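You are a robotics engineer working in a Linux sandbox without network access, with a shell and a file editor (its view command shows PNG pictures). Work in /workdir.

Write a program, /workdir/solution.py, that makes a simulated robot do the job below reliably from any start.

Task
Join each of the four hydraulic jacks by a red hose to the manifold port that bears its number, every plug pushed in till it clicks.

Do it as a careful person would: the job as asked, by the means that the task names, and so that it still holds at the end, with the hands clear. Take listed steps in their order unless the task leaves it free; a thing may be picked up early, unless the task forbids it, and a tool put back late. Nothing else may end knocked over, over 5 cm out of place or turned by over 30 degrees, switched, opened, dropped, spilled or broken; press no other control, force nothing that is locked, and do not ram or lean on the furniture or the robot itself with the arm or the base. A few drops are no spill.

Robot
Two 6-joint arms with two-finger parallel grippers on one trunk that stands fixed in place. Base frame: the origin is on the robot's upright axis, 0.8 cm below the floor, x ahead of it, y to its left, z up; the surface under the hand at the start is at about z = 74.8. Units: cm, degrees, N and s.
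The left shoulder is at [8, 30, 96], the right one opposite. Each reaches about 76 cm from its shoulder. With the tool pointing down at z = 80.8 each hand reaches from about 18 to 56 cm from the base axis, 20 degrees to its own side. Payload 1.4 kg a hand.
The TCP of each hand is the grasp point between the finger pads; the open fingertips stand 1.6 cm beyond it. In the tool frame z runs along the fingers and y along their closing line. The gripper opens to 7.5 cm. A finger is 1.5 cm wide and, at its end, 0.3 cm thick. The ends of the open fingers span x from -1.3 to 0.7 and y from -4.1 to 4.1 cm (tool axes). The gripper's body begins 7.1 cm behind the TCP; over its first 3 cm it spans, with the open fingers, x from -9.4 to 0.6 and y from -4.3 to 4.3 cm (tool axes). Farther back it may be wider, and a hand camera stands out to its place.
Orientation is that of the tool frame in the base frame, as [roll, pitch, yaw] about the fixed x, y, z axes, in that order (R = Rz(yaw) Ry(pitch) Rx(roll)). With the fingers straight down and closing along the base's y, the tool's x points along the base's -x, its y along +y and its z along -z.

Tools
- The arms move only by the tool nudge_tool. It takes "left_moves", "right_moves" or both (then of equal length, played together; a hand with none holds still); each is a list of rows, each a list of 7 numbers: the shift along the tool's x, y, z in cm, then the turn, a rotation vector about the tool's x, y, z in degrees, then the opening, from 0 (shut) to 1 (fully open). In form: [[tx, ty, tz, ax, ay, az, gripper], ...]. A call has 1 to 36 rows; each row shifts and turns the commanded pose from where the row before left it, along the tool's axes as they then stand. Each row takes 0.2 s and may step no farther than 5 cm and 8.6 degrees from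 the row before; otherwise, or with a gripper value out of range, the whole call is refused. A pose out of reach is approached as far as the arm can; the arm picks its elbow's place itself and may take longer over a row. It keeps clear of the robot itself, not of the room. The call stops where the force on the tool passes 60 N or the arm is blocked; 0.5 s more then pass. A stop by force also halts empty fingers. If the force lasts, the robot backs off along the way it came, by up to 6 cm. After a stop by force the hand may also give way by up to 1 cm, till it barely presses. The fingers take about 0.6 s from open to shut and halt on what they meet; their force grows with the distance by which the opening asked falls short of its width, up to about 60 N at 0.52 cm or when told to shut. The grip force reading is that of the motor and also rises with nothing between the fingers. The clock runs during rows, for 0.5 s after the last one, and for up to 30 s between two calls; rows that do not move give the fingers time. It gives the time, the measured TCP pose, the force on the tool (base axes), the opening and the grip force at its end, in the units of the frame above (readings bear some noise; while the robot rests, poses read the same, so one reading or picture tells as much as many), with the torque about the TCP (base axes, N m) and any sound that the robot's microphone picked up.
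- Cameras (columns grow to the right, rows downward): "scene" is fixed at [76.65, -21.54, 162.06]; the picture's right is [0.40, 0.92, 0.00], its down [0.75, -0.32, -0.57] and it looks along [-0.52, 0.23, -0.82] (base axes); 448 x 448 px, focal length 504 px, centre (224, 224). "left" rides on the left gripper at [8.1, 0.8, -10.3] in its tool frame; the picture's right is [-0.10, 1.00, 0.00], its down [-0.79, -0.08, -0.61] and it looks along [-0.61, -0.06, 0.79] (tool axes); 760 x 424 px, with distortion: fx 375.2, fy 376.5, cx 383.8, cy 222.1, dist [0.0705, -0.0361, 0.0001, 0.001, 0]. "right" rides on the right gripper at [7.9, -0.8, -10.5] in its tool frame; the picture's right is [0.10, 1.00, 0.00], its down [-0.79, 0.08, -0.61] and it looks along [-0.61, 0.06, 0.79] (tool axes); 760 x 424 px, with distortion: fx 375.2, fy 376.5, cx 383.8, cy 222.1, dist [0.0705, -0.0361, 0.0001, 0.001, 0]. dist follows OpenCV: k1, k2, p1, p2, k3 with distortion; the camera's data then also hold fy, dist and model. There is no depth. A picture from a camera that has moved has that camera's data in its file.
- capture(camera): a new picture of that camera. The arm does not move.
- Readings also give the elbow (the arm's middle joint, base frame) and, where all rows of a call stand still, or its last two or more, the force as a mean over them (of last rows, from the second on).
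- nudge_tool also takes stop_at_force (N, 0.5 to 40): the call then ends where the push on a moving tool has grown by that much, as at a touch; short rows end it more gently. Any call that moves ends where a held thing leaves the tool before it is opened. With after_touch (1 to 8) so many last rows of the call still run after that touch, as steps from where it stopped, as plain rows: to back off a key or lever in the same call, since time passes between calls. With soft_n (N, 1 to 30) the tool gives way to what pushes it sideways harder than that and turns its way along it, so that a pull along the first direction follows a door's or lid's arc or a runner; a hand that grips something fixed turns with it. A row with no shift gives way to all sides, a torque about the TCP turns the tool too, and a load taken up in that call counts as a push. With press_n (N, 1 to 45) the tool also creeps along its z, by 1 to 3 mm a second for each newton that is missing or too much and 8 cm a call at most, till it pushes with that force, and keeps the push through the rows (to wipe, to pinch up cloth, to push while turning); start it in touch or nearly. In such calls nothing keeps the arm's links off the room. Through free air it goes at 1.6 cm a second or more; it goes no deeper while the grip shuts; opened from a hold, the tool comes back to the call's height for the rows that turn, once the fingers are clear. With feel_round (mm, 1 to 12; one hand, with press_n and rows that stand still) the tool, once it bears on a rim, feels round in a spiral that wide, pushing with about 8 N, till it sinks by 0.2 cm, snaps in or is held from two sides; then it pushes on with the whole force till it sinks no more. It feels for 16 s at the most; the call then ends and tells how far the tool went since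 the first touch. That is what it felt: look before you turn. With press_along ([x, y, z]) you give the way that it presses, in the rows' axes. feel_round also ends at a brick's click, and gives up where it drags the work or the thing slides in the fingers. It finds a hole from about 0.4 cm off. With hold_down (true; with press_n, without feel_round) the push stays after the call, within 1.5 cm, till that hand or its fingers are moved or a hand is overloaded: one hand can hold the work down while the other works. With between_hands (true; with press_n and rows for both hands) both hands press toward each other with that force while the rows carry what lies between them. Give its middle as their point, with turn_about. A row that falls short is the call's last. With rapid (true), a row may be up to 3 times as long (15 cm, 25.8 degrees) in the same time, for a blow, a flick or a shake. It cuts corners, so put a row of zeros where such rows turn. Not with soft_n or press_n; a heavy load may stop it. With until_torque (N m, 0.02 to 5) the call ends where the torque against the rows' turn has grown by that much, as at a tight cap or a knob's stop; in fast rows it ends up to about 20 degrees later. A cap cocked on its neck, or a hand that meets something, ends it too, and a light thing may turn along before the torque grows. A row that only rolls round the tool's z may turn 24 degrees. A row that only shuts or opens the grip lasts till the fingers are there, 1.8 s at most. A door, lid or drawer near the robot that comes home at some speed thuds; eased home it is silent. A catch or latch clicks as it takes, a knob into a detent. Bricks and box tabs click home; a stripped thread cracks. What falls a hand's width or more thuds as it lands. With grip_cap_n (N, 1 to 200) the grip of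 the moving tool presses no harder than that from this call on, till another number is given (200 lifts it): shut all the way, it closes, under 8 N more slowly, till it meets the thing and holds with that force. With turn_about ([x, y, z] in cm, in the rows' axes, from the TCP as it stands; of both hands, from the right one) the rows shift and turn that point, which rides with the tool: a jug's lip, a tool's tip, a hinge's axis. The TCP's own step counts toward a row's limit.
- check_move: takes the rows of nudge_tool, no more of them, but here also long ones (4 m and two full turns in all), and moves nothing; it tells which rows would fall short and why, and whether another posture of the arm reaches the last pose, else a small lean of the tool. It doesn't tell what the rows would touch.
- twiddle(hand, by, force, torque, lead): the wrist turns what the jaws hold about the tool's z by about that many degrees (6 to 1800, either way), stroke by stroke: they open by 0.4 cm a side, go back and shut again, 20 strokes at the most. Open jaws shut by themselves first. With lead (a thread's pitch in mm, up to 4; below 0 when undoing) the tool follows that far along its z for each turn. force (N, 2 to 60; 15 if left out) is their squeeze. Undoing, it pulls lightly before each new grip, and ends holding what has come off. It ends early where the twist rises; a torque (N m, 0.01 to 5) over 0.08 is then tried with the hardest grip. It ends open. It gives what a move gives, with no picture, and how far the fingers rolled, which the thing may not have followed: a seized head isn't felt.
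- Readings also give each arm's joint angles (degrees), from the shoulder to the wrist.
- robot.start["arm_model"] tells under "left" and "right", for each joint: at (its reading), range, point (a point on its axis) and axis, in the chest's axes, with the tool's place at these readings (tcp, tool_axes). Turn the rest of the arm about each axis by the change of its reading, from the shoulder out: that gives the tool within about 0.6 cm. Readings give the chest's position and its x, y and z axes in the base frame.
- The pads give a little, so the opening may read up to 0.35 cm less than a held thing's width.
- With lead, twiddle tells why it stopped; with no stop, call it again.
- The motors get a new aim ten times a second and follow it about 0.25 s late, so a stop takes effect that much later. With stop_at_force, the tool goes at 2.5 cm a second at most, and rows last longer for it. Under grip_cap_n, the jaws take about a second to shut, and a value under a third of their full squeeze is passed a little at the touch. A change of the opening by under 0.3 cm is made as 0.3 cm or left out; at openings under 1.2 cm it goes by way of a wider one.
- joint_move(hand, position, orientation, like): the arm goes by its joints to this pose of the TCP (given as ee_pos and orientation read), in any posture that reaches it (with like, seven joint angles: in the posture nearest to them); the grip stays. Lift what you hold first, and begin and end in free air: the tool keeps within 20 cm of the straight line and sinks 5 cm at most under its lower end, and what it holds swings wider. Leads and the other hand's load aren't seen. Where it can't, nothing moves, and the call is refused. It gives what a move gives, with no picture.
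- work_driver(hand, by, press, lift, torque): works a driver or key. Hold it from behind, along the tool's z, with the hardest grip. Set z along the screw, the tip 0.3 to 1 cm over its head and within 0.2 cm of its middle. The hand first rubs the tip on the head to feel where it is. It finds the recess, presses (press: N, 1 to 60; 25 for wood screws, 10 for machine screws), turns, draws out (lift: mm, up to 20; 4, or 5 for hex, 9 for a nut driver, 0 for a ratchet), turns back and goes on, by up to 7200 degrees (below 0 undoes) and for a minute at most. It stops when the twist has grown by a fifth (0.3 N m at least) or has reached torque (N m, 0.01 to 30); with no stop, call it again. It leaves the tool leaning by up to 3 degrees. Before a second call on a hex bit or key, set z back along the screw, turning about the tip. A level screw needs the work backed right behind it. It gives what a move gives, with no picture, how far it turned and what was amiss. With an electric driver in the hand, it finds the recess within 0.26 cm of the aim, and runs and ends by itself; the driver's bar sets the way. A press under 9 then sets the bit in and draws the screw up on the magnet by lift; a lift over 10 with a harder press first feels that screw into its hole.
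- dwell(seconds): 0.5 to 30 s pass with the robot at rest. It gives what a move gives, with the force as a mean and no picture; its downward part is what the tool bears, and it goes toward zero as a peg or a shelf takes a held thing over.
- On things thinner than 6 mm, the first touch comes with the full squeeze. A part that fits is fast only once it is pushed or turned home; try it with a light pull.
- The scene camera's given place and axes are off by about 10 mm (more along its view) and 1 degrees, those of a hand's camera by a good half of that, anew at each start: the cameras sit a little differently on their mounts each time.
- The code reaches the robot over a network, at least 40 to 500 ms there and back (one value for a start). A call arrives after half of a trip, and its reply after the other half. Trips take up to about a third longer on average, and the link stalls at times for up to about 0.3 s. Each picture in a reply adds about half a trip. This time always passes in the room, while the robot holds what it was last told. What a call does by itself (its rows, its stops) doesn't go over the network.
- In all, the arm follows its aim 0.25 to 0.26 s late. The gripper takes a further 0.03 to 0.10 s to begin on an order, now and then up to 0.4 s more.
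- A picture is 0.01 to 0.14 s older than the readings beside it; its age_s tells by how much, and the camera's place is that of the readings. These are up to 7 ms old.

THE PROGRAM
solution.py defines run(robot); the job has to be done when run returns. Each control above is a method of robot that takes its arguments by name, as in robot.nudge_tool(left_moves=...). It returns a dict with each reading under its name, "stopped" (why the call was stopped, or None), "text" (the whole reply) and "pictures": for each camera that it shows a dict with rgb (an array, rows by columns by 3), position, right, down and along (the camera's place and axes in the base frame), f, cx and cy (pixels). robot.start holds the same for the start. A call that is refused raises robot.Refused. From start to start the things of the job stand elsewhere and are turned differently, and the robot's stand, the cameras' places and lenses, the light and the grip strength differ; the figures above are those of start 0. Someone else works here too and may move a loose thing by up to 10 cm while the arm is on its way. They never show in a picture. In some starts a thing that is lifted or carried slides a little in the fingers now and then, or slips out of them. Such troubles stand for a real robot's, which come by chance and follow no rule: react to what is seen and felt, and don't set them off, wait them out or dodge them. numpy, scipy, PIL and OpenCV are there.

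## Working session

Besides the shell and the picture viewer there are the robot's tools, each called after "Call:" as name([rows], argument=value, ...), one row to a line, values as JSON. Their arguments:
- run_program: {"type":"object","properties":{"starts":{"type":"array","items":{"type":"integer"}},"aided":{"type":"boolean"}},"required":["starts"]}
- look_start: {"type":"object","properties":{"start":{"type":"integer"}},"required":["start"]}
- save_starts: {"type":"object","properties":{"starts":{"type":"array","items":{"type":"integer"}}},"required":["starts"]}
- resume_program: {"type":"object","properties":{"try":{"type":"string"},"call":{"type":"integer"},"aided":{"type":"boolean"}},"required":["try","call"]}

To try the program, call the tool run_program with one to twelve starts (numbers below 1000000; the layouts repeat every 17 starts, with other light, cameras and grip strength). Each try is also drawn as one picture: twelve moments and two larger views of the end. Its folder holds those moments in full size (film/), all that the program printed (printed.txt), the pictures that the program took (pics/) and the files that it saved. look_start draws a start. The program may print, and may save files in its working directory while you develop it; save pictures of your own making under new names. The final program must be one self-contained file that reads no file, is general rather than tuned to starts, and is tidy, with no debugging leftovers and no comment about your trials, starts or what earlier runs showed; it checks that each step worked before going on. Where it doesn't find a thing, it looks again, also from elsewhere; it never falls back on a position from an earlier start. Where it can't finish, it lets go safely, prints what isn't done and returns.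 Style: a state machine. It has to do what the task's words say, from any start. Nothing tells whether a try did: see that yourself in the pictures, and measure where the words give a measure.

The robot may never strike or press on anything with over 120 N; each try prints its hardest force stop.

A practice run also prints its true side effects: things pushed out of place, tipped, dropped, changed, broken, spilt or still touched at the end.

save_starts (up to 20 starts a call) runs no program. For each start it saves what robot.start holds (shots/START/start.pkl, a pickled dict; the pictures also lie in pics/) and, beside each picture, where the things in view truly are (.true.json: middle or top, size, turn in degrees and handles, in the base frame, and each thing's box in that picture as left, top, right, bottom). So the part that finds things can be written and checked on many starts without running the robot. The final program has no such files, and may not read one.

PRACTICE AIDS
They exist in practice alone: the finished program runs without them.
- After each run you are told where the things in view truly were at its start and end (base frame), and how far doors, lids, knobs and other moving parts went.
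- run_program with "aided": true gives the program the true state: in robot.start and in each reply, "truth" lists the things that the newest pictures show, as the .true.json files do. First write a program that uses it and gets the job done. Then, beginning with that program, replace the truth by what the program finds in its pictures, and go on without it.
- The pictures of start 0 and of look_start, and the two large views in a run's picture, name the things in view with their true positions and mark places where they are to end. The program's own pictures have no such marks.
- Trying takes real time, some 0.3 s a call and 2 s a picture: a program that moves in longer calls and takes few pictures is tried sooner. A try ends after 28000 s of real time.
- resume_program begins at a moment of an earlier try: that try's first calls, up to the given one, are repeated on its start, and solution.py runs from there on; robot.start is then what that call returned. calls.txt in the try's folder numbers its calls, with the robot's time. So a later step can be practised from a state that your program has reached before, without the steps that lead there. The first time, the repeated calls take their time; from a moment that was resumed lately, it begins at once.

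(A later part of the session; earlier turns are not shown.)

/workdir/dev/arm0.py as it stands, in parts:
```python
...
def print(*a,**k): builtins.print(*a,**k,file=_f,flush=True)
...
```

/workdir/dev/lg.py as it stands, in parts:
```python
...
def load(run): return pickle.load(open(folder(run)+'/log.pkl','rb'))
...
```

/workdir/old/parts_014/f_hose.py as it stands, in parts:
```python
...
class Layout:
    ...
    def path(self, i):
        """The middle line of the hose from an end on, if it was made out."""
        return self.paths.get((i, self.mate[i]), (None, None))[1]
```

Call:
run_program(starts=[318,319,320,321,322,5100,5101,68006,68007,850000,850001,850002])

```text
start 318: the program ran to its end; ended at 462 s after 394 calls; force stops 0; side effects: none; picture: runs/037_start318/film.png
truly, at the start (base frame, cm): red hydraulic hose middle [27.6, 24.4, 73.6]; hose plug middle [39.5, 24.6, 74.1], turned -74.0 degrees; hose plug middle [37.8, 30.4, 74.1], turned -74.0 degrees; red hydraulic hose middle [25.9, 15.7, 73.6]; hose plug middle [36.7, 10.9, 74.1], turned -99.0 degrees; hose plug middle [37.7, 16.8, 74.1], turned -99.0 degrees; red hydraulic hose middle [35.2, -9.7, 73.6]; hose plug middle [39.7, 1.1, 74.1], turned -39.0 degrees; hose plug middle [44.9, -2.6, 74.1], turned -36.0 degrees; red hydraulic hose middle [28.9, -21.3, 73.6]; hose plug middle [41.1, -18.8, 74.1], turned -95.0 degrees; hose plug middle [39.0, -28.7, 74.1], turned -110.0 degrees; top plate middle [39.0, 43.8, 74.2], turned -86.0 degrees; gear wheel middle [23.2, 48.2, 73.8], turned -66.0 degrees
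truly, at the end (base frame, cm): red hydraulic hose middle [37.1, 17.2, 76.9]; hose plug middle [48.0, 6.7, 77.9], turned -86.0 degrees; hose plug middle [46.3, 29.3, 77.9], turned -84.0 degrees; red hydraulic hose middle [36.1, 15.0, 76.1]; hose plug middle [47.7, 11.3, 77.9], turned -86.0 degrees; hose plug middle [47.0, 20.3, 77.9], turned -86.0 degrees; red hydraulic hose middle [37.8, -7.7, 76.1]; hose plug middle [48.7, -2.5, 77.9], turned -86.0 degrees; hose plug middle [49.3, -11.6, 77.9], turned -86.0 degrees; red hydraulic hose middle [39.2, -10.1, 76.9]; hose plug middle [48.4, 2.0, 77.9], turned -85.0 degrees; hose plug middle [50.0, -20.5, 77.9], turned -87.0 degrees; filter candle middle [28.9, 55.8, 80.3], turned -86.0 degrees; gear wheel middle [23.2, 48.2, 73.8], turned -66.0 degrees; filter candle middle [34.4, 56.2, 80.3], turned -86.0 degrees; top plate middle [39.0, 43.8, 74.2], turned -86.0 degrees
All four jacks are joined to their ports.

start 319: the program ran to its end; ended at 626 s after 496 calls; force stops 0; side effects: none; picture: runs/037_start319/film.png
truly, at the start (base frame, cm): red hydraulic hose middle [27.1, 25.1, 73.7]; hose plug middle [35.3, 16.4, 74.1], turned -122.0 degrees; hose plug middle [38.5, 21.5, 74.1], turned -122.0 degrees; red hydraulic hose middle [33.3, 2.2, 73.7]; hose plug middle [44.7, -0.9, 74.1], turned -90.0 degrees; hose plug middle [44.8, 5.1, 74.1], turned -90.0 degrees; red hydraulic hose middle [33.5, -15.6, 73.7]; hose plug middle [43.2, -5.7, 74.1], turned -59.0 degrees; hose plug middle [45.2, -22.8, 74.1], turned -106.0 degrees; red hydraulic hose middle [23.8, -23.4, 73.7]; hose plug middle [35.5, -25.0, 74.1], turned -112.0 degrees; hose plug middle [33.3, -30.5, 74.1],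 turned -112.0 degrees; top plate middle [44.9, 37.9, 74.3], turned -94.0 degrees; gear wheel middle [29.8, 44.5, 73.9], turned -74.0 degrees
truly, at the end (base frame, cm): red hydraulic hose middle [39.3, 11.9, 77.0]; hose plug middle [48.6, -0.1, 78.0], turned -95.0 degrees; hose plug middle [50.2, 22.5, 78.0], turned -93.0 degrees; red hydraulic hose middle [38.0, 9.7, 76.3]; hose plug middle [48.9, 4.5, 78.0], turned -94.0 degrees; hose plug middle [49.6, 13.6, 78.0], turned -94.0 degrees; red hydraulic hose middle [36.4, -13.0, 76.3]; hose plug middle [48.0, -9.3, 78.0], turned -94.0 degrees; hose plug middle [47.3, -18.4, 78.0], turned -94.0 degrees; red hydraulic hose middle [37.5, -15.4, 77.1]; hose plug middle [48.3, -4.7, 78.0], turned -93.0 degrees; hose plug middle [46.7, -27.3, 78.0], turned -95.0 degrees; top plate middle [44.9, 37.9, 74.3], turned -94.0 degrees
All four jacks are joined to their ports.

start 320: the program ran to its end; ended at 779 s after 489 calls; force stops 0; side effects: none; picture: runs/037_start320/film.png
truly, at the start (base frame, cm): red hydraulic hose middle [27.3, 10.1, 74.9]; hose plug middle [38.8, 12.6, 75.1], turned -65.0 degrees; hose plug middle [36.8, 16.9, 75.1], turned -68.0 degrees; red hydraulic hose middle [24.6, 2.0, 75.1]; hose plug middle [32.4, -6.8, 75.1], turned -122.0 degrees; hose plug middle [35.9, -1.9, 75.1], turned -123.0 degrees; red hydraulic hose middle [31.1, -6.4, 74.6]; hose plug middle [42.3, -10.2, 75.1], turned -123.0 degrees; hose plug middle [39.1, -15.2, 75.1], turned -123.0 degrees; red hydraulic hose middle [24.3, -26.9, 74.6]; hose plug middle [36.0, -28.9, 75.1], turned -115.0 degrees; hose plug middle [33.5, -34.4, 75.1], turned -115.0 degrees; filter candle middle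 [43.0, 45.3, 81.3], turned -103.0 degrees; gear wheel middle [35.4, 39.6, 74.8], turned -83.0 degrees; filter candle middle [48.5, 44.0, 81.3], turned -103.0 degrees; filter candle middle [44.2, 50.7, 81.3], turned -103.0 degrees
truly, at the end (base frame, cm): red hydraulic hose middle [39.8, 6.0, 77.4]; hose plug middle [47.1, -7.3, 78.9], turned -104.0 degrees; hose plug middle [52.1, 14.8, 78.9], turned -101.0 degrees; red hydraulic hose middle [38.0, 4.1, 77.7]; hose plug middle [48.1, -2.8, 78.9], turned -103.0 degrees; hose plug middle [50.1, 6.0, 78.9], turned -102.0 degrees; red hydraulic hose middle [33.1, -18.2, 77.3]; hose plug middle [45.1, -16.3, 78.9], turned -103.0 degrees; hose plug middle [43.0, -25.2, 78.9], turned -103.0 degrees; red hydraulic hose middle [33.8, -20.7, 78.0]; hose plug middle [46.1, -11.8, 78.9], turned -102.0 degrees; hose plug middle [41.1, -33.9, 78.9], turned -103.0 degrees; gear wheel middle [35.4, 39.6, 74.8], turned -83.0 degrees; candle holder middle [46.3, 47.4, 75.3], turned -103.0 degrees; top plate middle [49.3, 30.8, 75.2], turned -103.0 degrees
All four jacks are joined to their ports.

start 321: the program ran to its end; ended at 586 s after 422 calls; force stops 0; side effects: none; picture: runs/037_start321/film.png
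truly, at the start (base frame, cm): red hydraulic hose middle [30.1, 27.3, 74.6]; hose plug middle [37.8, 17.7, 75.0], turned -128.0 degrees; hose plug middle [41.9, 24.6, 75.0], turned -117.0 degrees; red hydraulic hose middle [37.1, -1.0, 75.3]; hose plug middle [47.4, 5.3, 75.1], turned -46.0 degrees; hose plug middle [43.6, 8.5, 75.0], turned -50.0 degrees; red hydraulic hose middle [35.8, -3.8, 74.6]; hose plug middle [47.7, -2.6, 75.0], turned -98.0 degrees; hose plug middle [46.6, -8.6, 75.0], turned -99.0 degrees; red hydraulic hose middle [29.9, -29.2, 74.6]; hose plug middle [41.1, -25.1, 75.0], turned -85.0 degrees; hose plug middle [41.6, -31.1, 75.0], turned -85.0 degrees; filter candle middle [38.8, 48.7, 81.2], turned -94.0 degrees; filter candle middle [39.2, 54.2, 81.2], turned -94.0 degrees; filter candle middle [44.4, 48.2, 81.2], turned -94.0 degrees; gear wheel middle [32.1, 41.9, 74.8], turned -74.0 degrees
truly, at the end (base frame, cm): red hydraulic hose middle [41.4, 9.4, 77.8]; hose plug middle [50.6, -2.7, 78.9], turned -96.0 degrees; hose plug middle [52.3, 19.8, 78.8], turned -93.0 degrees; red hydraulic hose middle [40.1, 7.2, 77.0]; hose plug middle [51.0, 1.8, 78.9], turned -94.0 degrees; hose plug middle [51.7, 10.9, 78.8], turned -94.0 degrees; red hydraulic hose middle [38.4, -15.7, 77.0]; hose plug middle [49.9, -11.9, 78.8], turned -94.0 degrees; hose plug middle [49.3, -21.0, 78.9], turned -94.0 degrees; red hydraulic hose middle [39.4, -18.1, 77.8]; hose plug middle [50.3, -7.4, 78.8], turned -93.0 degrees; hose plug middle [48.6, -29.9, 78.8], turned -95.0 degrees; top plate middle [47.2, 35.3, 75.2], turned -94.0 degrees
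All four jacks are joined to their ports.

start 322: the program ran to its end; ended at 596 s after 456 calls; force stops 0; side effects: none; picture: runs/037_start322/film.png
truly, at the start (base frame, cm): red hydraulic hose middle [30.0, 24.4, 74.3]; hose plug middle [41.5, 21.6, 74.7], turned -89.0 degrees; hose plug middle [41.4, 27.6, 74.7], turned -89.0 degrees; red hydraulic hose middle [29.6, 1.8, 74.3]; hose plug middle [41.2, 4.1, 74.7], turned -64.0 degrees; hose plug middle [38.6, 9.5, 74.7], turned -64.0 degrees; red hydraulic hose middle [27.6, -8.0, 74.7]; hose plug middle [36.3, -0.6, 74.8], turned -68.0 degrees; hose plug middle [40.0, -6.4, 74.7], turned -70.0 degrees; red hydraulic hose middle [26.8, -11.2, 74.4]; hose plug middle [38.3, -15.1, 74.8], turned -123.0 degrees; hose plug middle [34.7, -19.6, 74.7], turned -118.0 degrees; top plate middle [37.1, 43.6, 74.9], turned -84.0 degrees
truly, at the end (base frame, cm): red hydraulic hose middle [35.9, 17.0, 77.6]; hose plug middle [47.2, 6.7, 78.6], turned -85.0 degrees; hose plug middle [44.9, 29.3, 78.5], turned -83.0 degrees; red hydraulic hose middle [35.0, 14.6, 76.9]; hose plug middle [46.7, 11.3, 78.5], turned -84.0 degrees; hose plug middle [45.7, 20.3, 78.6], turned -85.0 degrees; red hydraulic hose middle [37.2, -8.0, 77.1]; hose plug middle [48.0, -2.5, 78.5], turned -84.0 degrees; hose plug middle [49.0, -11.5, 78.6], turned -84.0 degrees; red hydraulic hose middle [38.8, -10.2, 77.4]; hose plug middle [47.6, 2.1, 78.5], turned -83.0 degrees; hose plug middle [49.8, -20.4, 78.5], turned -86.0 degrees; top plate middle [37.1, 43.6, 74.9], turned -84.0 degrees
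All four jacks are joined to their ports.

start 5100: the program ran to its end; ended at 692 s after 559 calls; force stops 0; side effects: none; picture: runs/037_start5100/film.png
truly, at the start (base frame, cm): red hydraulic hose middle [30.1, 24.3, 75.4]; hose plug middle [41.9, 24.1, 75.8], turned -75.0 degrees; hose plug middle [40.6, 29.7, 75.8], turned -81.0 degrees; red hydraulic hose middle [34.3, 7.8, 75.4]; hose plug middle [45.2, 3.1, 75.8], turned -99.0 degrees; hose plug middle [46.2, 10.1, 75.8], turned -93.0 degrees; red hydraulic hose middle [28.7, -2.9, 75.5]; hose plug middle [39.4, -0.8, 75.9], turned 110.0 degrees; hose plug middle [39.7, -5.4, 75.8], turned 70.0 degrees; red hydraulic hose middle [29.6, -12.7, 75.9]; hose plug middle [40.3, -14.7, 76.0], turned -109.0 degrees; hose plug middle [38.8, -20.8, 75.8], turned -131.0 degrees; top plate middle [40.5, 41.0, 75.9], turned -88.0 degrees; gear wheel middle [24.8, 46.0, 75.5], turned -68.0 degrees; candle holder middle [33.5, 56.3, 76.0], turned -88.0 degrees; knurled nut middle [23.0, 61.9, 75.6], turned -88.0 degrees
truly, at the end (base frame, cm): red hydraulic hose middle [37.5, 14.5, 78.7]; hose plug middle [48.0, 3.5, 79.6], turned -89.0 degrees; hose plug middle [47.2, 26.1, 79.6], turned -87.0 degrees; red hydraulic hose middle [36.4, 12.2, 77.9]; hose plug middle [47.9, 8.1, 79.6], turned -88.0 degrees; hose plug middle [47.6, 17.2, 79.6], turned -88.0 degrees; red hydraulic hose middle [37.2, -10.2, 78.1]; hose plug middle [48.6, -14.8, 79.6], turned 92.0 degrees; hose plug middle [48.3, -5.7, 79.6], turned 92.0 degrees; red hydraulic hose middle [38.6, -12.9, 78.9]; hose plug middle [48.1, -1.1, 79.6], turned -87.0 degrees; hose plug middle [48.8, -23.7, 79.6], turned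 -90.0 degrees; filter candle middle [30.8, 53.4, 82.0], turned -88.0 degrees; gear wheel middle [24.8, 46.0, 75.5], turned -68.0 degrees; filter candle middle [36.4, 53.6, 82.0], turned -88.0 degrees; top plate middle [40.5, 41.0, 75.9], turned -88.0 degrees
All four jacks are joined to their ports.

start 5101: the program ran to its end; ended at 645 s after 529 calls; force stops 0; side effects: none; picture: runs/037_start5101/film.png
truly, at the start (base frame, cm): red hydraulic hose middle [25.5, 26.3, 77.0]; hose plug middle [36.8, 28.4, 76.1], turned -54.0 degrees; hose plug middle [35.9, 31.0, 75.8], turned -75.0 degrees; red hydraulic hose middle [34.4, 19.4, 75.8]; hose plug middle [45.6, 15.1, 75.8], turned -97.0 degrees; hose plug middle [43.6, 17.8, 76.2], turned -118.0 degrees; red hydraulic hose middle [37.3, -0.9, 75.4]; hose plug middle [46.7, 6.4, 75.8], turned -67.0 degrees; hose plug middle [49.2, 0.8, 75.8], turned -67.0 degrees; red hydraulic hose middle [35.8, -25.5, 75.4]; hose plug middle [44.5, -17.3, 75.8], turned -61.0 degrees; hose plug middle [47.4, -22.6, 75.8], turned -61.0 degrees; top plate middle [40.6, 41.6, 76.0], turned -83.0 degrees; gear wheel middle [24.6, 45.2, 75.6], turned -63.0 degrees; candle holder middle [32.3, 56.2, 76.1], turned -83.0 degrees
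truly, at the end (base frame, cm): red hydraulic hose middle [40.0, 14.8, 78.4]; hose plug middle [51.4, 4.9, 79.7], turned -84.0 degrees; hose plug middle [48.6, 27.4, 79.7], turned -82.0 degrees; red hydraulic hose middle [39.6, 13.6, 77.6]; hose plug middle [50.8, 9.5, 79.7], turned -83.0 degrees; hose plug middle [49.7, 18.5, 79.7], turned -83.0 degrees; red hydraulic hose middle [41.8, -10.2, 78.0]; hose plug middle [52.5, -4.3, 79.6], turned -83.0 degrees; hose plug middle [53.5, -13.3, 79.7], turned -83.0 degrees; red hydraulic hose middle [43.3, -12.2, 78.7]; hose plug middle [51.9, 0.3, 79.7], turned -82.0 degrees; hose plug middle [54.6, -22.2, 79.7], turned -84.0 degrees; gear wheel middle [24.6, 45.2, 75.6], turned -63.0 degrees; top plate middle [40.6, 41.6, 76.0], turned -83.0 degrees; candle holder middle [32.3, 56.2, 76.1], turned -83.0 degrees
All four jacks are joined to their ports.

start 68006: the program ran to its end; ended at 513 s after 443 calls; force stops 0; side effects: none; picture: runs/037_start68006/film.png
truly, at the start (base frame, cm): red hydraulic hose middle [29.9, 27.3, 74.4]; hose plug middle [41.6, 32.1, 74.8], turned -53.0 degrees; hose plug middle [33.0, 39.7, 74.8], turned -29.0 degrees; red hydraulic hose middle [27.7, 9.5, 74.5]; hose plug middle [36.4, 15.5, 74.9], turned -19.0 degrees; hose plug middle [34.8, 18.8, 74.8], turned -51.0 degrees; red hydraulic hose middle [27.8, 1.5, 74.8]; hose plug middle [39.2, 0.5, 74.8], turned -109.0 degrees; hose plug middle [38.8, -1.9, 74.8], turned -95.0 degrees; red hydraulic hose middle [31.5, -12.2, 74.4]; hose plug middle [43.4, -11.7, 74.8], turned -102.0 degrees; hose plug middle [42.1, -17.5, 74.8], turned -102.0 degrees; top plate middle [39.5, 51.3, 74.9], turned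 -88.0 degrees; gear wheel middle [23.8, 56.4, 74.5], turned -68.0 degrees; filter candle middle [35.4, 63.9, 81.0], turned -88.0 degrees
truly, at the end (base frame, cm): red hydraulic hose middle [36.5, 24.9, 77.6]; hose plug middle [46.9, 13.9, 78.6], turned -90.0 degrees; hose plug middle [46.3, 36.5, 78.6], turned -87.0 degrees; red hydraulic hose middle [35.8, 23.3, 76.9]; hose plug middle [46.8, 18.4, 78.6], turned -88.0 degrees; hose plug middle [46.5, 27.5, 78.6], turned -88.0 degrees; red hydraulic hose middle [36.1, -0.3, 76.9]; hose plug middle [47.2, 4.6, 78.6], turned -88.0 degrees; hose plug middle [47.5, -4.4, 78.6], turned -88.0 degrees; red hydraulic hose middle [37.4, -2.4, 77.7]; hose plug middle [47.1, 9.2, 78.6], turned -87.0 degrees; hose plug middle [47.8, -13.4, 78.6], turned -89.0 degrees; gear wheel middle [23.8, 56.4, 74.5], turned -68.0 degrees; top plate middle [39.5, 51.3, 74.9], turned -88.0 degrees
All four jacks are joined to their ports.

start 68007: the program ran to its end; ended at 654 s after 469 calls; force stops 0; side effects: none; picture: runs/037_start68007/film.png
truly, at the start (base frame, cm): red hydraulic hose middle [37.3, 5.0, 76.3]; hose plug middle [46.5, 12.3, 76.0], turned -34.0 degrees; hose plug middle [41.6, 16.4, 75.9], turned -35.0 degrees; red hydraulic hose middle [33.7, 3.9, 75.4]; hose plug middle [43.3, -3.2, 75.9], turned -112.0 degrees; hose plug middle [45.5, 2.4, 75.9], turned -112.0 degrees; red hydraulic hose middle [29.2, -8.9, 75.4]; hose plug middle [40.6, -7.9, 75.9], turned -111.0 degrees; hose plug middle [40.1, -14.6, 75.9], turned -102.0 degrees; red hydraulic hose middle [32.2, -27.8, 75.4]; hose plug middle [44.1, -28.0, 75.9], turned -105.0 degrees; hose plug middle [42.5, -33.8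, 75.9], turned -105.0 degrees; top plate middle [46.8, 36.4, 76.0], turned -93.0 degrees; gear wheel middle [31.6, 42.6, 75.6], turned -73.0 degrees; filter candle middle [38.1, 49.5, 82.0], turned -93.0 degrees; filter candle middle [43.7, 49.2, 82.0], turned -93.0 degrees
truly, at the end (base frame, cm): red hydraulic hose middle [41.6, 10.1, 78.6]; hose plug middle [51.1, -1.5, 79.7], turned -95.0 degrees; hose plug middle [52.3, 21.0, 79.7], turned -93.0 degrees; red hydraulic hose middle [40.4, 8.1, 77.8]; hose plug middle [51.3, 3.0, 79.7], turned -93.0 degrees; hose plug middle [51.8, 12.1, 79.7], turned -93.0 degrees; red hydraulic hose middle [39.2, -15.0, 78.0]; hose plug middle [50.7, -10.8, 79.7], turned -93.0 degrees; hose plug middle [50.3, -19.9, 79.7], turned -93.0 degrees; red hydraulic hose middle [40.3, -17.0, 78.7]; hose plug middle [50.9, -6.2, 79.7], turned -92.0 degrees; hose plug middle [49.7, -28.8, 79.7], turned -94.0 degrees; gear wheel middle [31.6, 42.6, 75.6], turned -73.0 degrees; top plate middle [46.8, 36.4, 76.0], turned -93.0 degrees
All four jacks are joined to their ports.

start 850000: the program ran to its end; ended at 642 s after 490 calls; force stops 0; side effects: none; picture: runs/037_start850000/film.png
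truly, at the start (base frame, cm): red hydraulic hose middle [30.1, 24.3, 75.4]; hose plug middle [41.9, 24.1, 75.8], turned -74.0 degrees; hose plug middle [40.6, 29.7, 75.8], turned -80.0 degrees; red hydraulic hose middle [34.3, 7.8, 75.4]; hose plug middle [45.2, 3.1, 75.8], turned -99.0 degrees; hose plug middle [46.2, 10.1, 75.8], turned -93.0 degrees; red hydraulic hose middle [28.7, -2.8, 75.5]; hose plug middle [39.4, -0.5, 75.9], turned 110.0 degrees; hose plug middle [39.8, -4.7, 75.8], turned 73.0 degrees; red hydraulic hose middle [27.9, -16.7, 76.9]; hose plug middle [38.2, -15.7, 75.8], turned 107.0 degrees; hose plug middle [37.4, -23.3, 75.8], turned 65.0 degrees; top plate middle [40.5, 41.0, 75.9], turned -88.0 degrees; gear wheel middle [24.8, 46.0, 75.5], turned -68.0 degrees; candle holder middle [33.5, 56.3, 76.0], turned -88.0 degrees
truly, at the end (base frame, cm): red hydraulic hose middle [37.5, 14.6, 78.6]; hose plug middle [48.0, 3.5, 79.6], turned -89.0 degrees; hose plug middle [47.3, 26.2, 79.6], turned -87.0 degrees; red hydraulic hose middle [36.5, 12.2, 77.9]; hose plug middle [47.8, 8.1, 79.6], turned -88.0 degrees; hose plug middle [47.5, 17.2, 79.7], turned -88.0 degrees; red hydraulic hose middle [37.1, -10.6, 78.7]; hose plug middle [48.6, -14.8, 79.6], turned 92.0 degrees; hose plug middle [48.2, -5.7, 79.6], turned 92.0 degrees; red hydraulic hose middle [38.8, -12.6, 80.1]; hose plug middle [48.9, -23.7, 79.6], turned 91.0 degrees; hose plug middle [48.2, -1.1, 79.6], turned 92.0 degrees; gear wheel middle [24.8, 46.0, 75.5], turned -68.0 degrees; top plate middle [40.5, 41.0, 75.9], turned -88.0 degrees
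All four jacks are joined to their ports.

start 850001: the program ran to its end; ended at 862 s after 627 calls; force stops 0; side effects: none; picture: runs/037_start850001/film.png
truly, at the start (base frame, cm): red hydraulic hose middle [25.2, 26.1, 77.0]; hose plug middle [36.8, 26.2, 76.1], turned -62.0 degrees; hose plug middle [35.9, 30.9, 75.8], turned -76.0 degrees; red hydraulic hose middle [34.0, 19.7, 75.9]; hose plug middle [45.5, 16.1, 75.8], turned -93.0 degrees; hose plug middle [43.0, 18.7, 76.2], turned -115.0 degrees; red hydraulic hose middle [37.3, -1.0, 75.4]; hose plug middle [46.4, 6.2, 75.8], turned -69.0 degrees; hose plug middle [49.3, 0.8, 75.8], turned -67.0 degrees; red hydraulic hose middle [35.8, -25.5, 75.4]; hose plug middle [44.5, -17.3, 75.8], turned -61.0 degrees; hose plug middle [47.4, -22.6, 75.8], turned -61.0 degrees; top plate middle [40.6, 41.6, 76.0], turned -83.0 degrees; gear wheel middle [24.6, 45.2, 75.6], turned -63.0 degrees
truly, at the end (base frame, cm): red hydraulic hose middle [40.0, 15.0, 78.6]; hose plug middle [51.4, 4.9, 79.7], turned -84.0 degrees; hose plug middle [48.7, 27.4, 79.7], turned -82.0 degrees; red hydraulic hose middle [39.3, 13.4, 77.9]; hose plug middle [50.8, 9.5, 79.6], turned -83.0 degrees; hose plug middle [49.7, 18.5, 79.7], turned -83.0 degrees; red hydraulic hose middle [41.8, -10.1, 78.1]; hose plug middle [52.5, -4.3, 79.7], turned -83.0 degrees; hose plug middle [53.5, -13.3, 79.7], turned -83.0 degrees; red hydraulic hose middle [43.3, -12.3, 78.8]; hose plug middle [51.9, 0.3, 79.7], turned -82.0 degrees; hose plug middle [54.6, -22.2, 79.7], turned -84.0 degrees; gear wheel middle [24.6, 45.2, 75.6], turned -63.0 degrees; top plate middle [40.6, 41.6, 76.0], turned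 -83.0 degrees; candle holder middle [32.3, 56.2, 76.1], turned -83.0 degrees
All four jacks are joined to their ports.

start 850002: the program ran to its end; ended at 649 s after 501 calls; force stops 0; side effects: none; picture: runs/037_start850002/film.png
truly, at the start (base frame, cm): red hydraulic hose middle [35.2, 20.2, 74.7]; hose plug middle [46.4, 16.2, 75.2], turned -95.0 degrees; hose plug middle [47.0, 22.1, 75.2], turned -95.0 degrees; red hydraulic hose middle [30.8, -5.3, 74.7]; hose plug middle [42.7, -4.9, 75.2], turned -73.0 degrees; hose plug middle [40.9, 0.8, 75.2], turned -73.0 degrees; red hydraulic hose middle [30.9, -14.6, 74.7]; hose plug middle [43.1, -10.5, 75.2], turned -85.0 degrees; hose plug middle [40.7, -22.7, 75.2], turned -114.0 degrees; red hydraulic hose middle [31.8, -29.3, 74.7]; hose plug middle [42.7, -34.4, 75.2], turned -127.0 degrees; hose plug middle [39.9, -36.8, 75.2], turned -116.0 degrees; top plate middle [46.9, 34.9, 75.3], turned -97.0 degrees; gear wheel middle [32.1, 42.2, 74.9], turned -77.0 degrees
truly, at the end (base frame, cm): red hydraulic hose middle [39.9, 9.2, 78.0]; hose plug middle [48.7, -3.2, 79.0], turned -97.0 degrees; hose plug middle [51.2, 19.2, 79.0], turned -95.0 degrees; red hydraulic hose middle [38.5, 7.1, 77.4]; hose plug middle [49.2, 1.3, 79.0], turned -97.0 degrees; hose plug middle [50.2, 10.4, 79.0], turned -97.0 degrees; red hydraulic hose middle [35.8, -15.6, 77.3]; hose plug middle [47.5, -12.4, 79.0], turned -97.0 degrees; hose plug middle [46.5, -21.4, 79.0], turned -97.0 degrees; red hydraulic hose middle [36.8, -18.0, 78.0]; hose plug middle [48.1, -7.9, 79.0], turned -96.0 degrees; hose plug middle [45.4, -30.3, 79.0], turned -98.0 degrees; gear wheel middle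 [32.1, 42.2, 74.9], turned -77.0 degrees; filter candle middle [39.1, 48.6, 81.3], turned -97.0 degrees; filter candle middle [44.7, 48.0, 81.3], turned -97.0 degrees; filter candle middle [39.8, 54.2, 81.3], turned -97.0 degrees
All four jacks are joined to their ports.
```

```bash
cd /workdir; cat runs/03[67]_start*/calls.txt | awk '{$1="";$2="";print}' | sort | uniq -c | sort -rn | head; cat runs/037_start850001/pics/$(ls runs/037_start850001/pics | grep json | tail -1) | head -40; cat dev/top.py; cmp solution.py runs/037_start850002/solution.py && cmp solution.py runs/036_start306/solution.py && echo same
```

```text
   7194   s nudge_tool
   4649   s capture
{"position": [40.85, -20.73, 95.51], "right": [-0.2521, 0.9672, -0.0301], "down": [0.499, 0.1566, 0.8523], "along": [0.8291, 0.1999, -0.5222], "f": 375.2, "cx": 383.8, "cy": 222.1, "fy": 376.5, "dist": [0.0705, -0.0361, 0.0001, 0.001, 0], "model": "radial", "age_s": 0.083}import sys,glob,json,os,cv2,numpy as np
from PIL import Image
run=sorted(glob.glob(f'/workdir/runs/*{sys.argv[1]}'))[-1]
clock={int(l.split()[0]):float(l.split()[1]) for l in open(run+'/calls.txt')}
items=[]
for f in glob.glob(run+'/pics/*.json'):
    n,side=os.path.basename(f)[:-5].split('_')
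    if side=='scene': continue
    items.append((int(n),side,json.load(open(f)),f[:-5]+'.png'))
items.sort(key=lambda e:e[0])
def warp(d,png,y0,y1,S=7):
    xs=np.arange(55,18,-1/S); ys=np.arange(y1,y0,-1/S)
    P=np.stack(np.meshgrid(xs,ys,[76.5],indexing='ij'),-1)[:,:,0]-d['position']
    R=np.array([d['right'],d['down'],d['along']]); C=P@R.T
    u=C[...,:2]/np.maximum(C[...,2:],1); r2=np.minimum((u**2).sum(-1,keepdims=True),1.5); u=u*(1+d['dist'][0]*r2+d['dist'][1]*r2**2)
    return cv2.remap(cv2.imread(png),np.float32(u[...,0]*d['f']+d['cx']),np.float32(u[...,1]*d['fy']+d['cy']),1)
if sys.argv[2]=='list':
    prev=None; out=[]
    for n,side,d,png in items:
        k='S' if d['position'][2]>102 else 'w'
        if (k,side)!=prev: out.append('%s%s%d(%.0fs)'%(k,side[0],n,clock.get(n,0)))
        prev=(k,side)
    print(' '.join(out))
else:
    y0,y1=float(sys.argv[2]),float(sys.argv[3]); ims=[]
    for a in sys.argv[4:]:
        k=[i for i,e in enumerate(items) if e[0]>=int(a)][0]; n,side,d,png=items[k]
        im=warp(d,png,y0,y1); n2,s2,d2,p2=items[k+1]
        if n2==n+2 and s2==side: im=np.maximum(im,warp(d2,p2,y0,y1))
        cv2.putText(im,'%d %s %.0fs'%(n,side[0],clock.get(n,0)),(3,14),0,0.5,(0,255,255),1); ims.append(im)
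    cols=max(1,1600//ims[0].shape[1])
    while len(ims)%cols: ims.append(ims[0]*0)
    cv2.imwrite('/workdir/v/show.png',np.vstack([np.hstack(ims[i:i+cols]) for i in range(0,len(ims),cols)]))
same
```

```bash
cd /workdir; cat > dev/t_slips.py <<'EOF'
import glob,json,os,cv2,numpy as np
hits=[]
for run in sorted(glob.glob('/workdir/runs/03[67]_start*')):
    items=sorted((int(os.path.basename(f).split('_')[0]),os.path.basename(f)[:-5].split('_')[1],f) for f in glob.glob(run+'/pics/*.json') if 'scene' not in f)
    data=[(n,s,json.load(open(f)),f[:-5]+'.png') for n,s,f in items]
    edge={}
    def E(p):
        g=np.log(cv2.GaussianBlur(cv2.imread(p,0).astype(np.float32),(0,0),1.5)+20)[200:400,300:470]
        return cv2.Sobel(g,-1,1,0)
    for side in ('left','right'):
        high=[E(p) for n,s,d,p in data if s==side and d['position'][2]>102]
        A=np.array([h.ravel()/np.linalg.norm(h) for h in high]); C=A@A.T
        k=(C>0.7).sum(1).argmax(); ref=A[C[k]>0.7].mean(0); ref/=np.linalg.norm(ref)
        for n,s,d,p in data:
            if s==side and d['position'][2]<=102 and n>45:
                e=E(p).ravel(); c=e@ref/np.linalg.norm(e)
                if c>0.35: hits.append((run.split('start')[1],n,round(float(c),2),p))
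print([h[:3] for h in hits])
ims=[]
for r,n,c,p in hits[:36]:
    im=cv2.resize(cv2.imread(p),None,fx=0.35,fy=0.35,interpolation=cv2.INTER_AREA); cv2.putText(im,f'{r} {n}',(3,14),0,0.5,(0,255,255)); ims.append(im)
while len(ims)%5: ims.append(ims[0]*0)
cv2.imwrite('/workdir/v/slips.png',np.vstack([np.hstack(ims[i:i+5]) for i in range(0,len(ims),5)]))
rows=[]
for run in ('037_start850001','037_start320'):
    ps=sorted(glob.glob(f'/workdir/runs/{run}/pics/*.png'),key=lambda f:int(os.path.basename(f).split('_')[0]))[-4:]
    rows.append(np.hstack([cv2.imread(p) for p in (ps[0],ps[3])])); rows.append(np.hstack([cv2.imread(p) for p in (ps[1],ps[2])]))
cv2.imwrite('/workdir/v/ends.png',cv2.resize(np.vstack(rows),None,fx=0.85,fy=0.85,interpolation=cv2.INTER_AREA))
EOF
python dev/t_slips.py
```

```text
[('307', 357, 0.92), ('309', 278, 0.82), ('309', 298, 0.59), ('309', 339, 0.89), ('5101', 474, 0.75), ('68007', 461, 0.86), ('850001', 500, 0.78)]
```

View /workdir/v/slips.png

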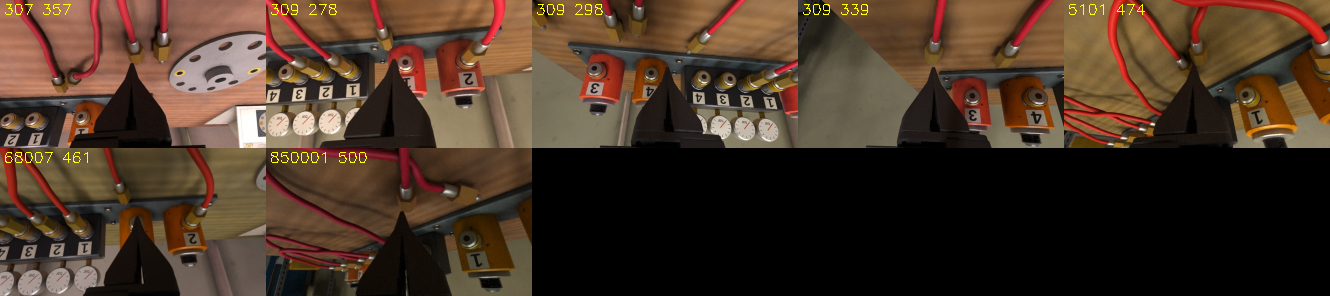

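View /workdir/v/ends.png

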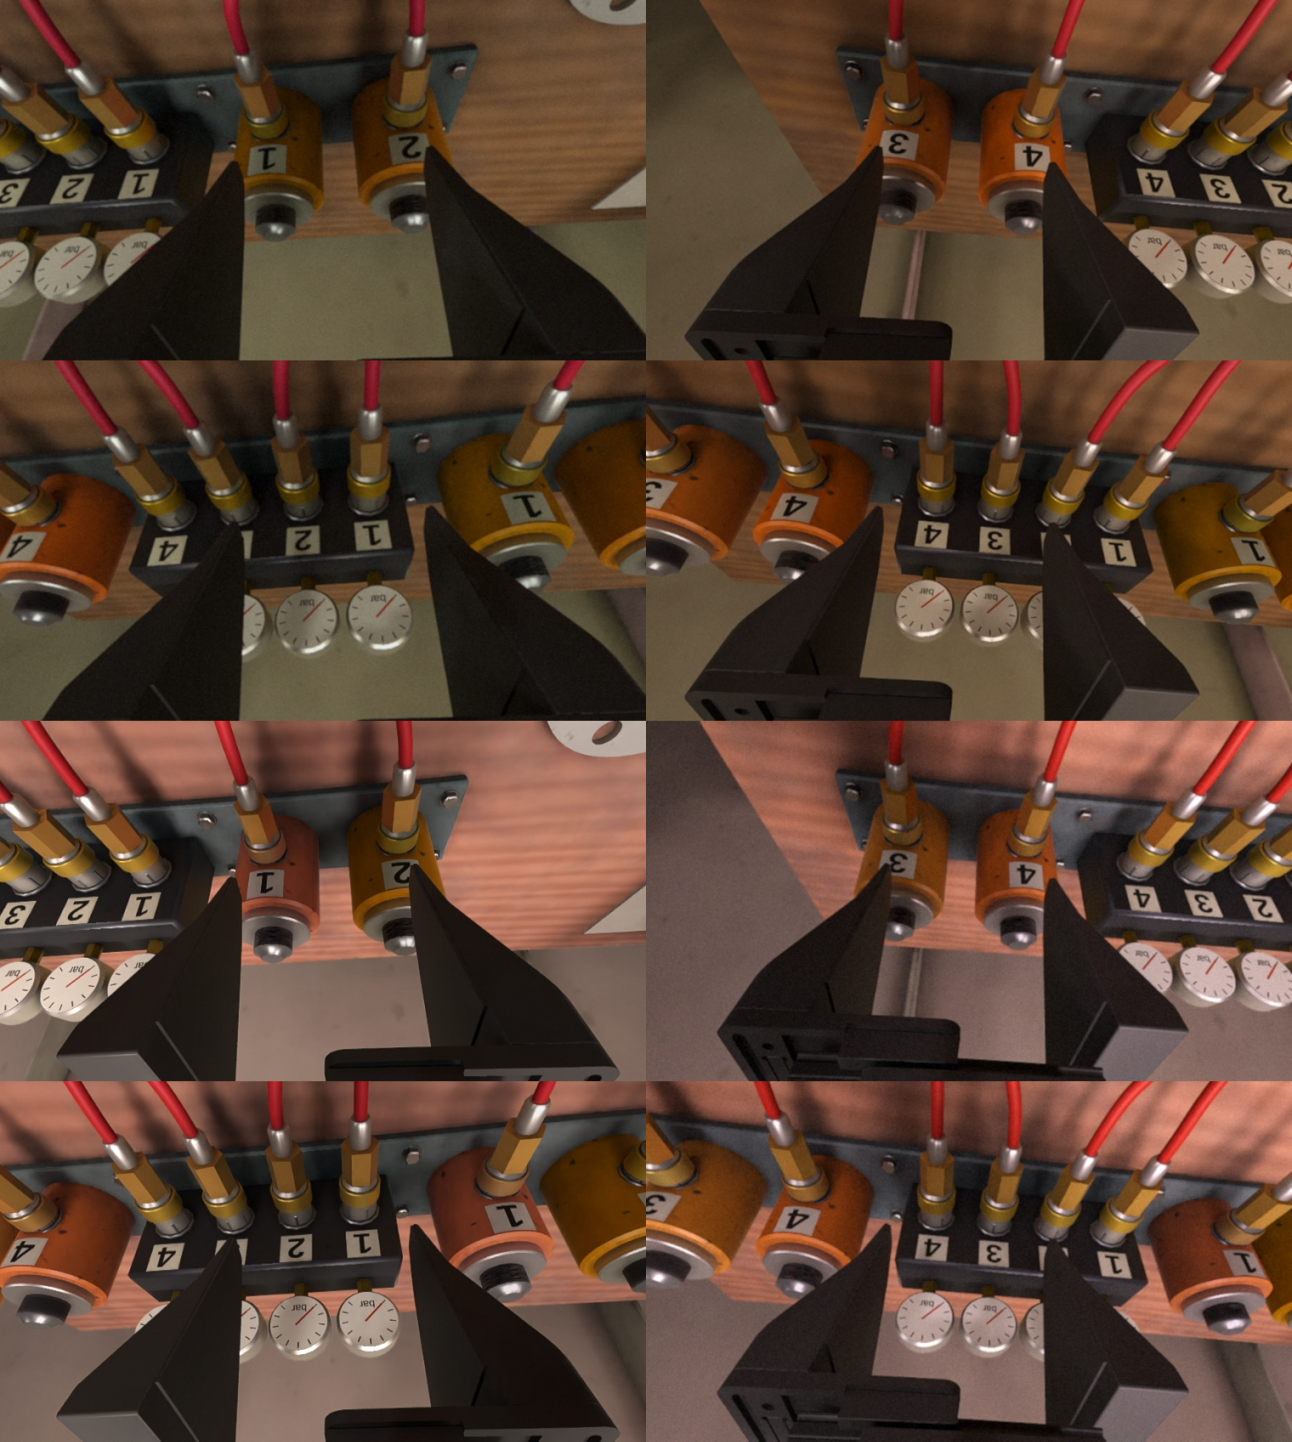

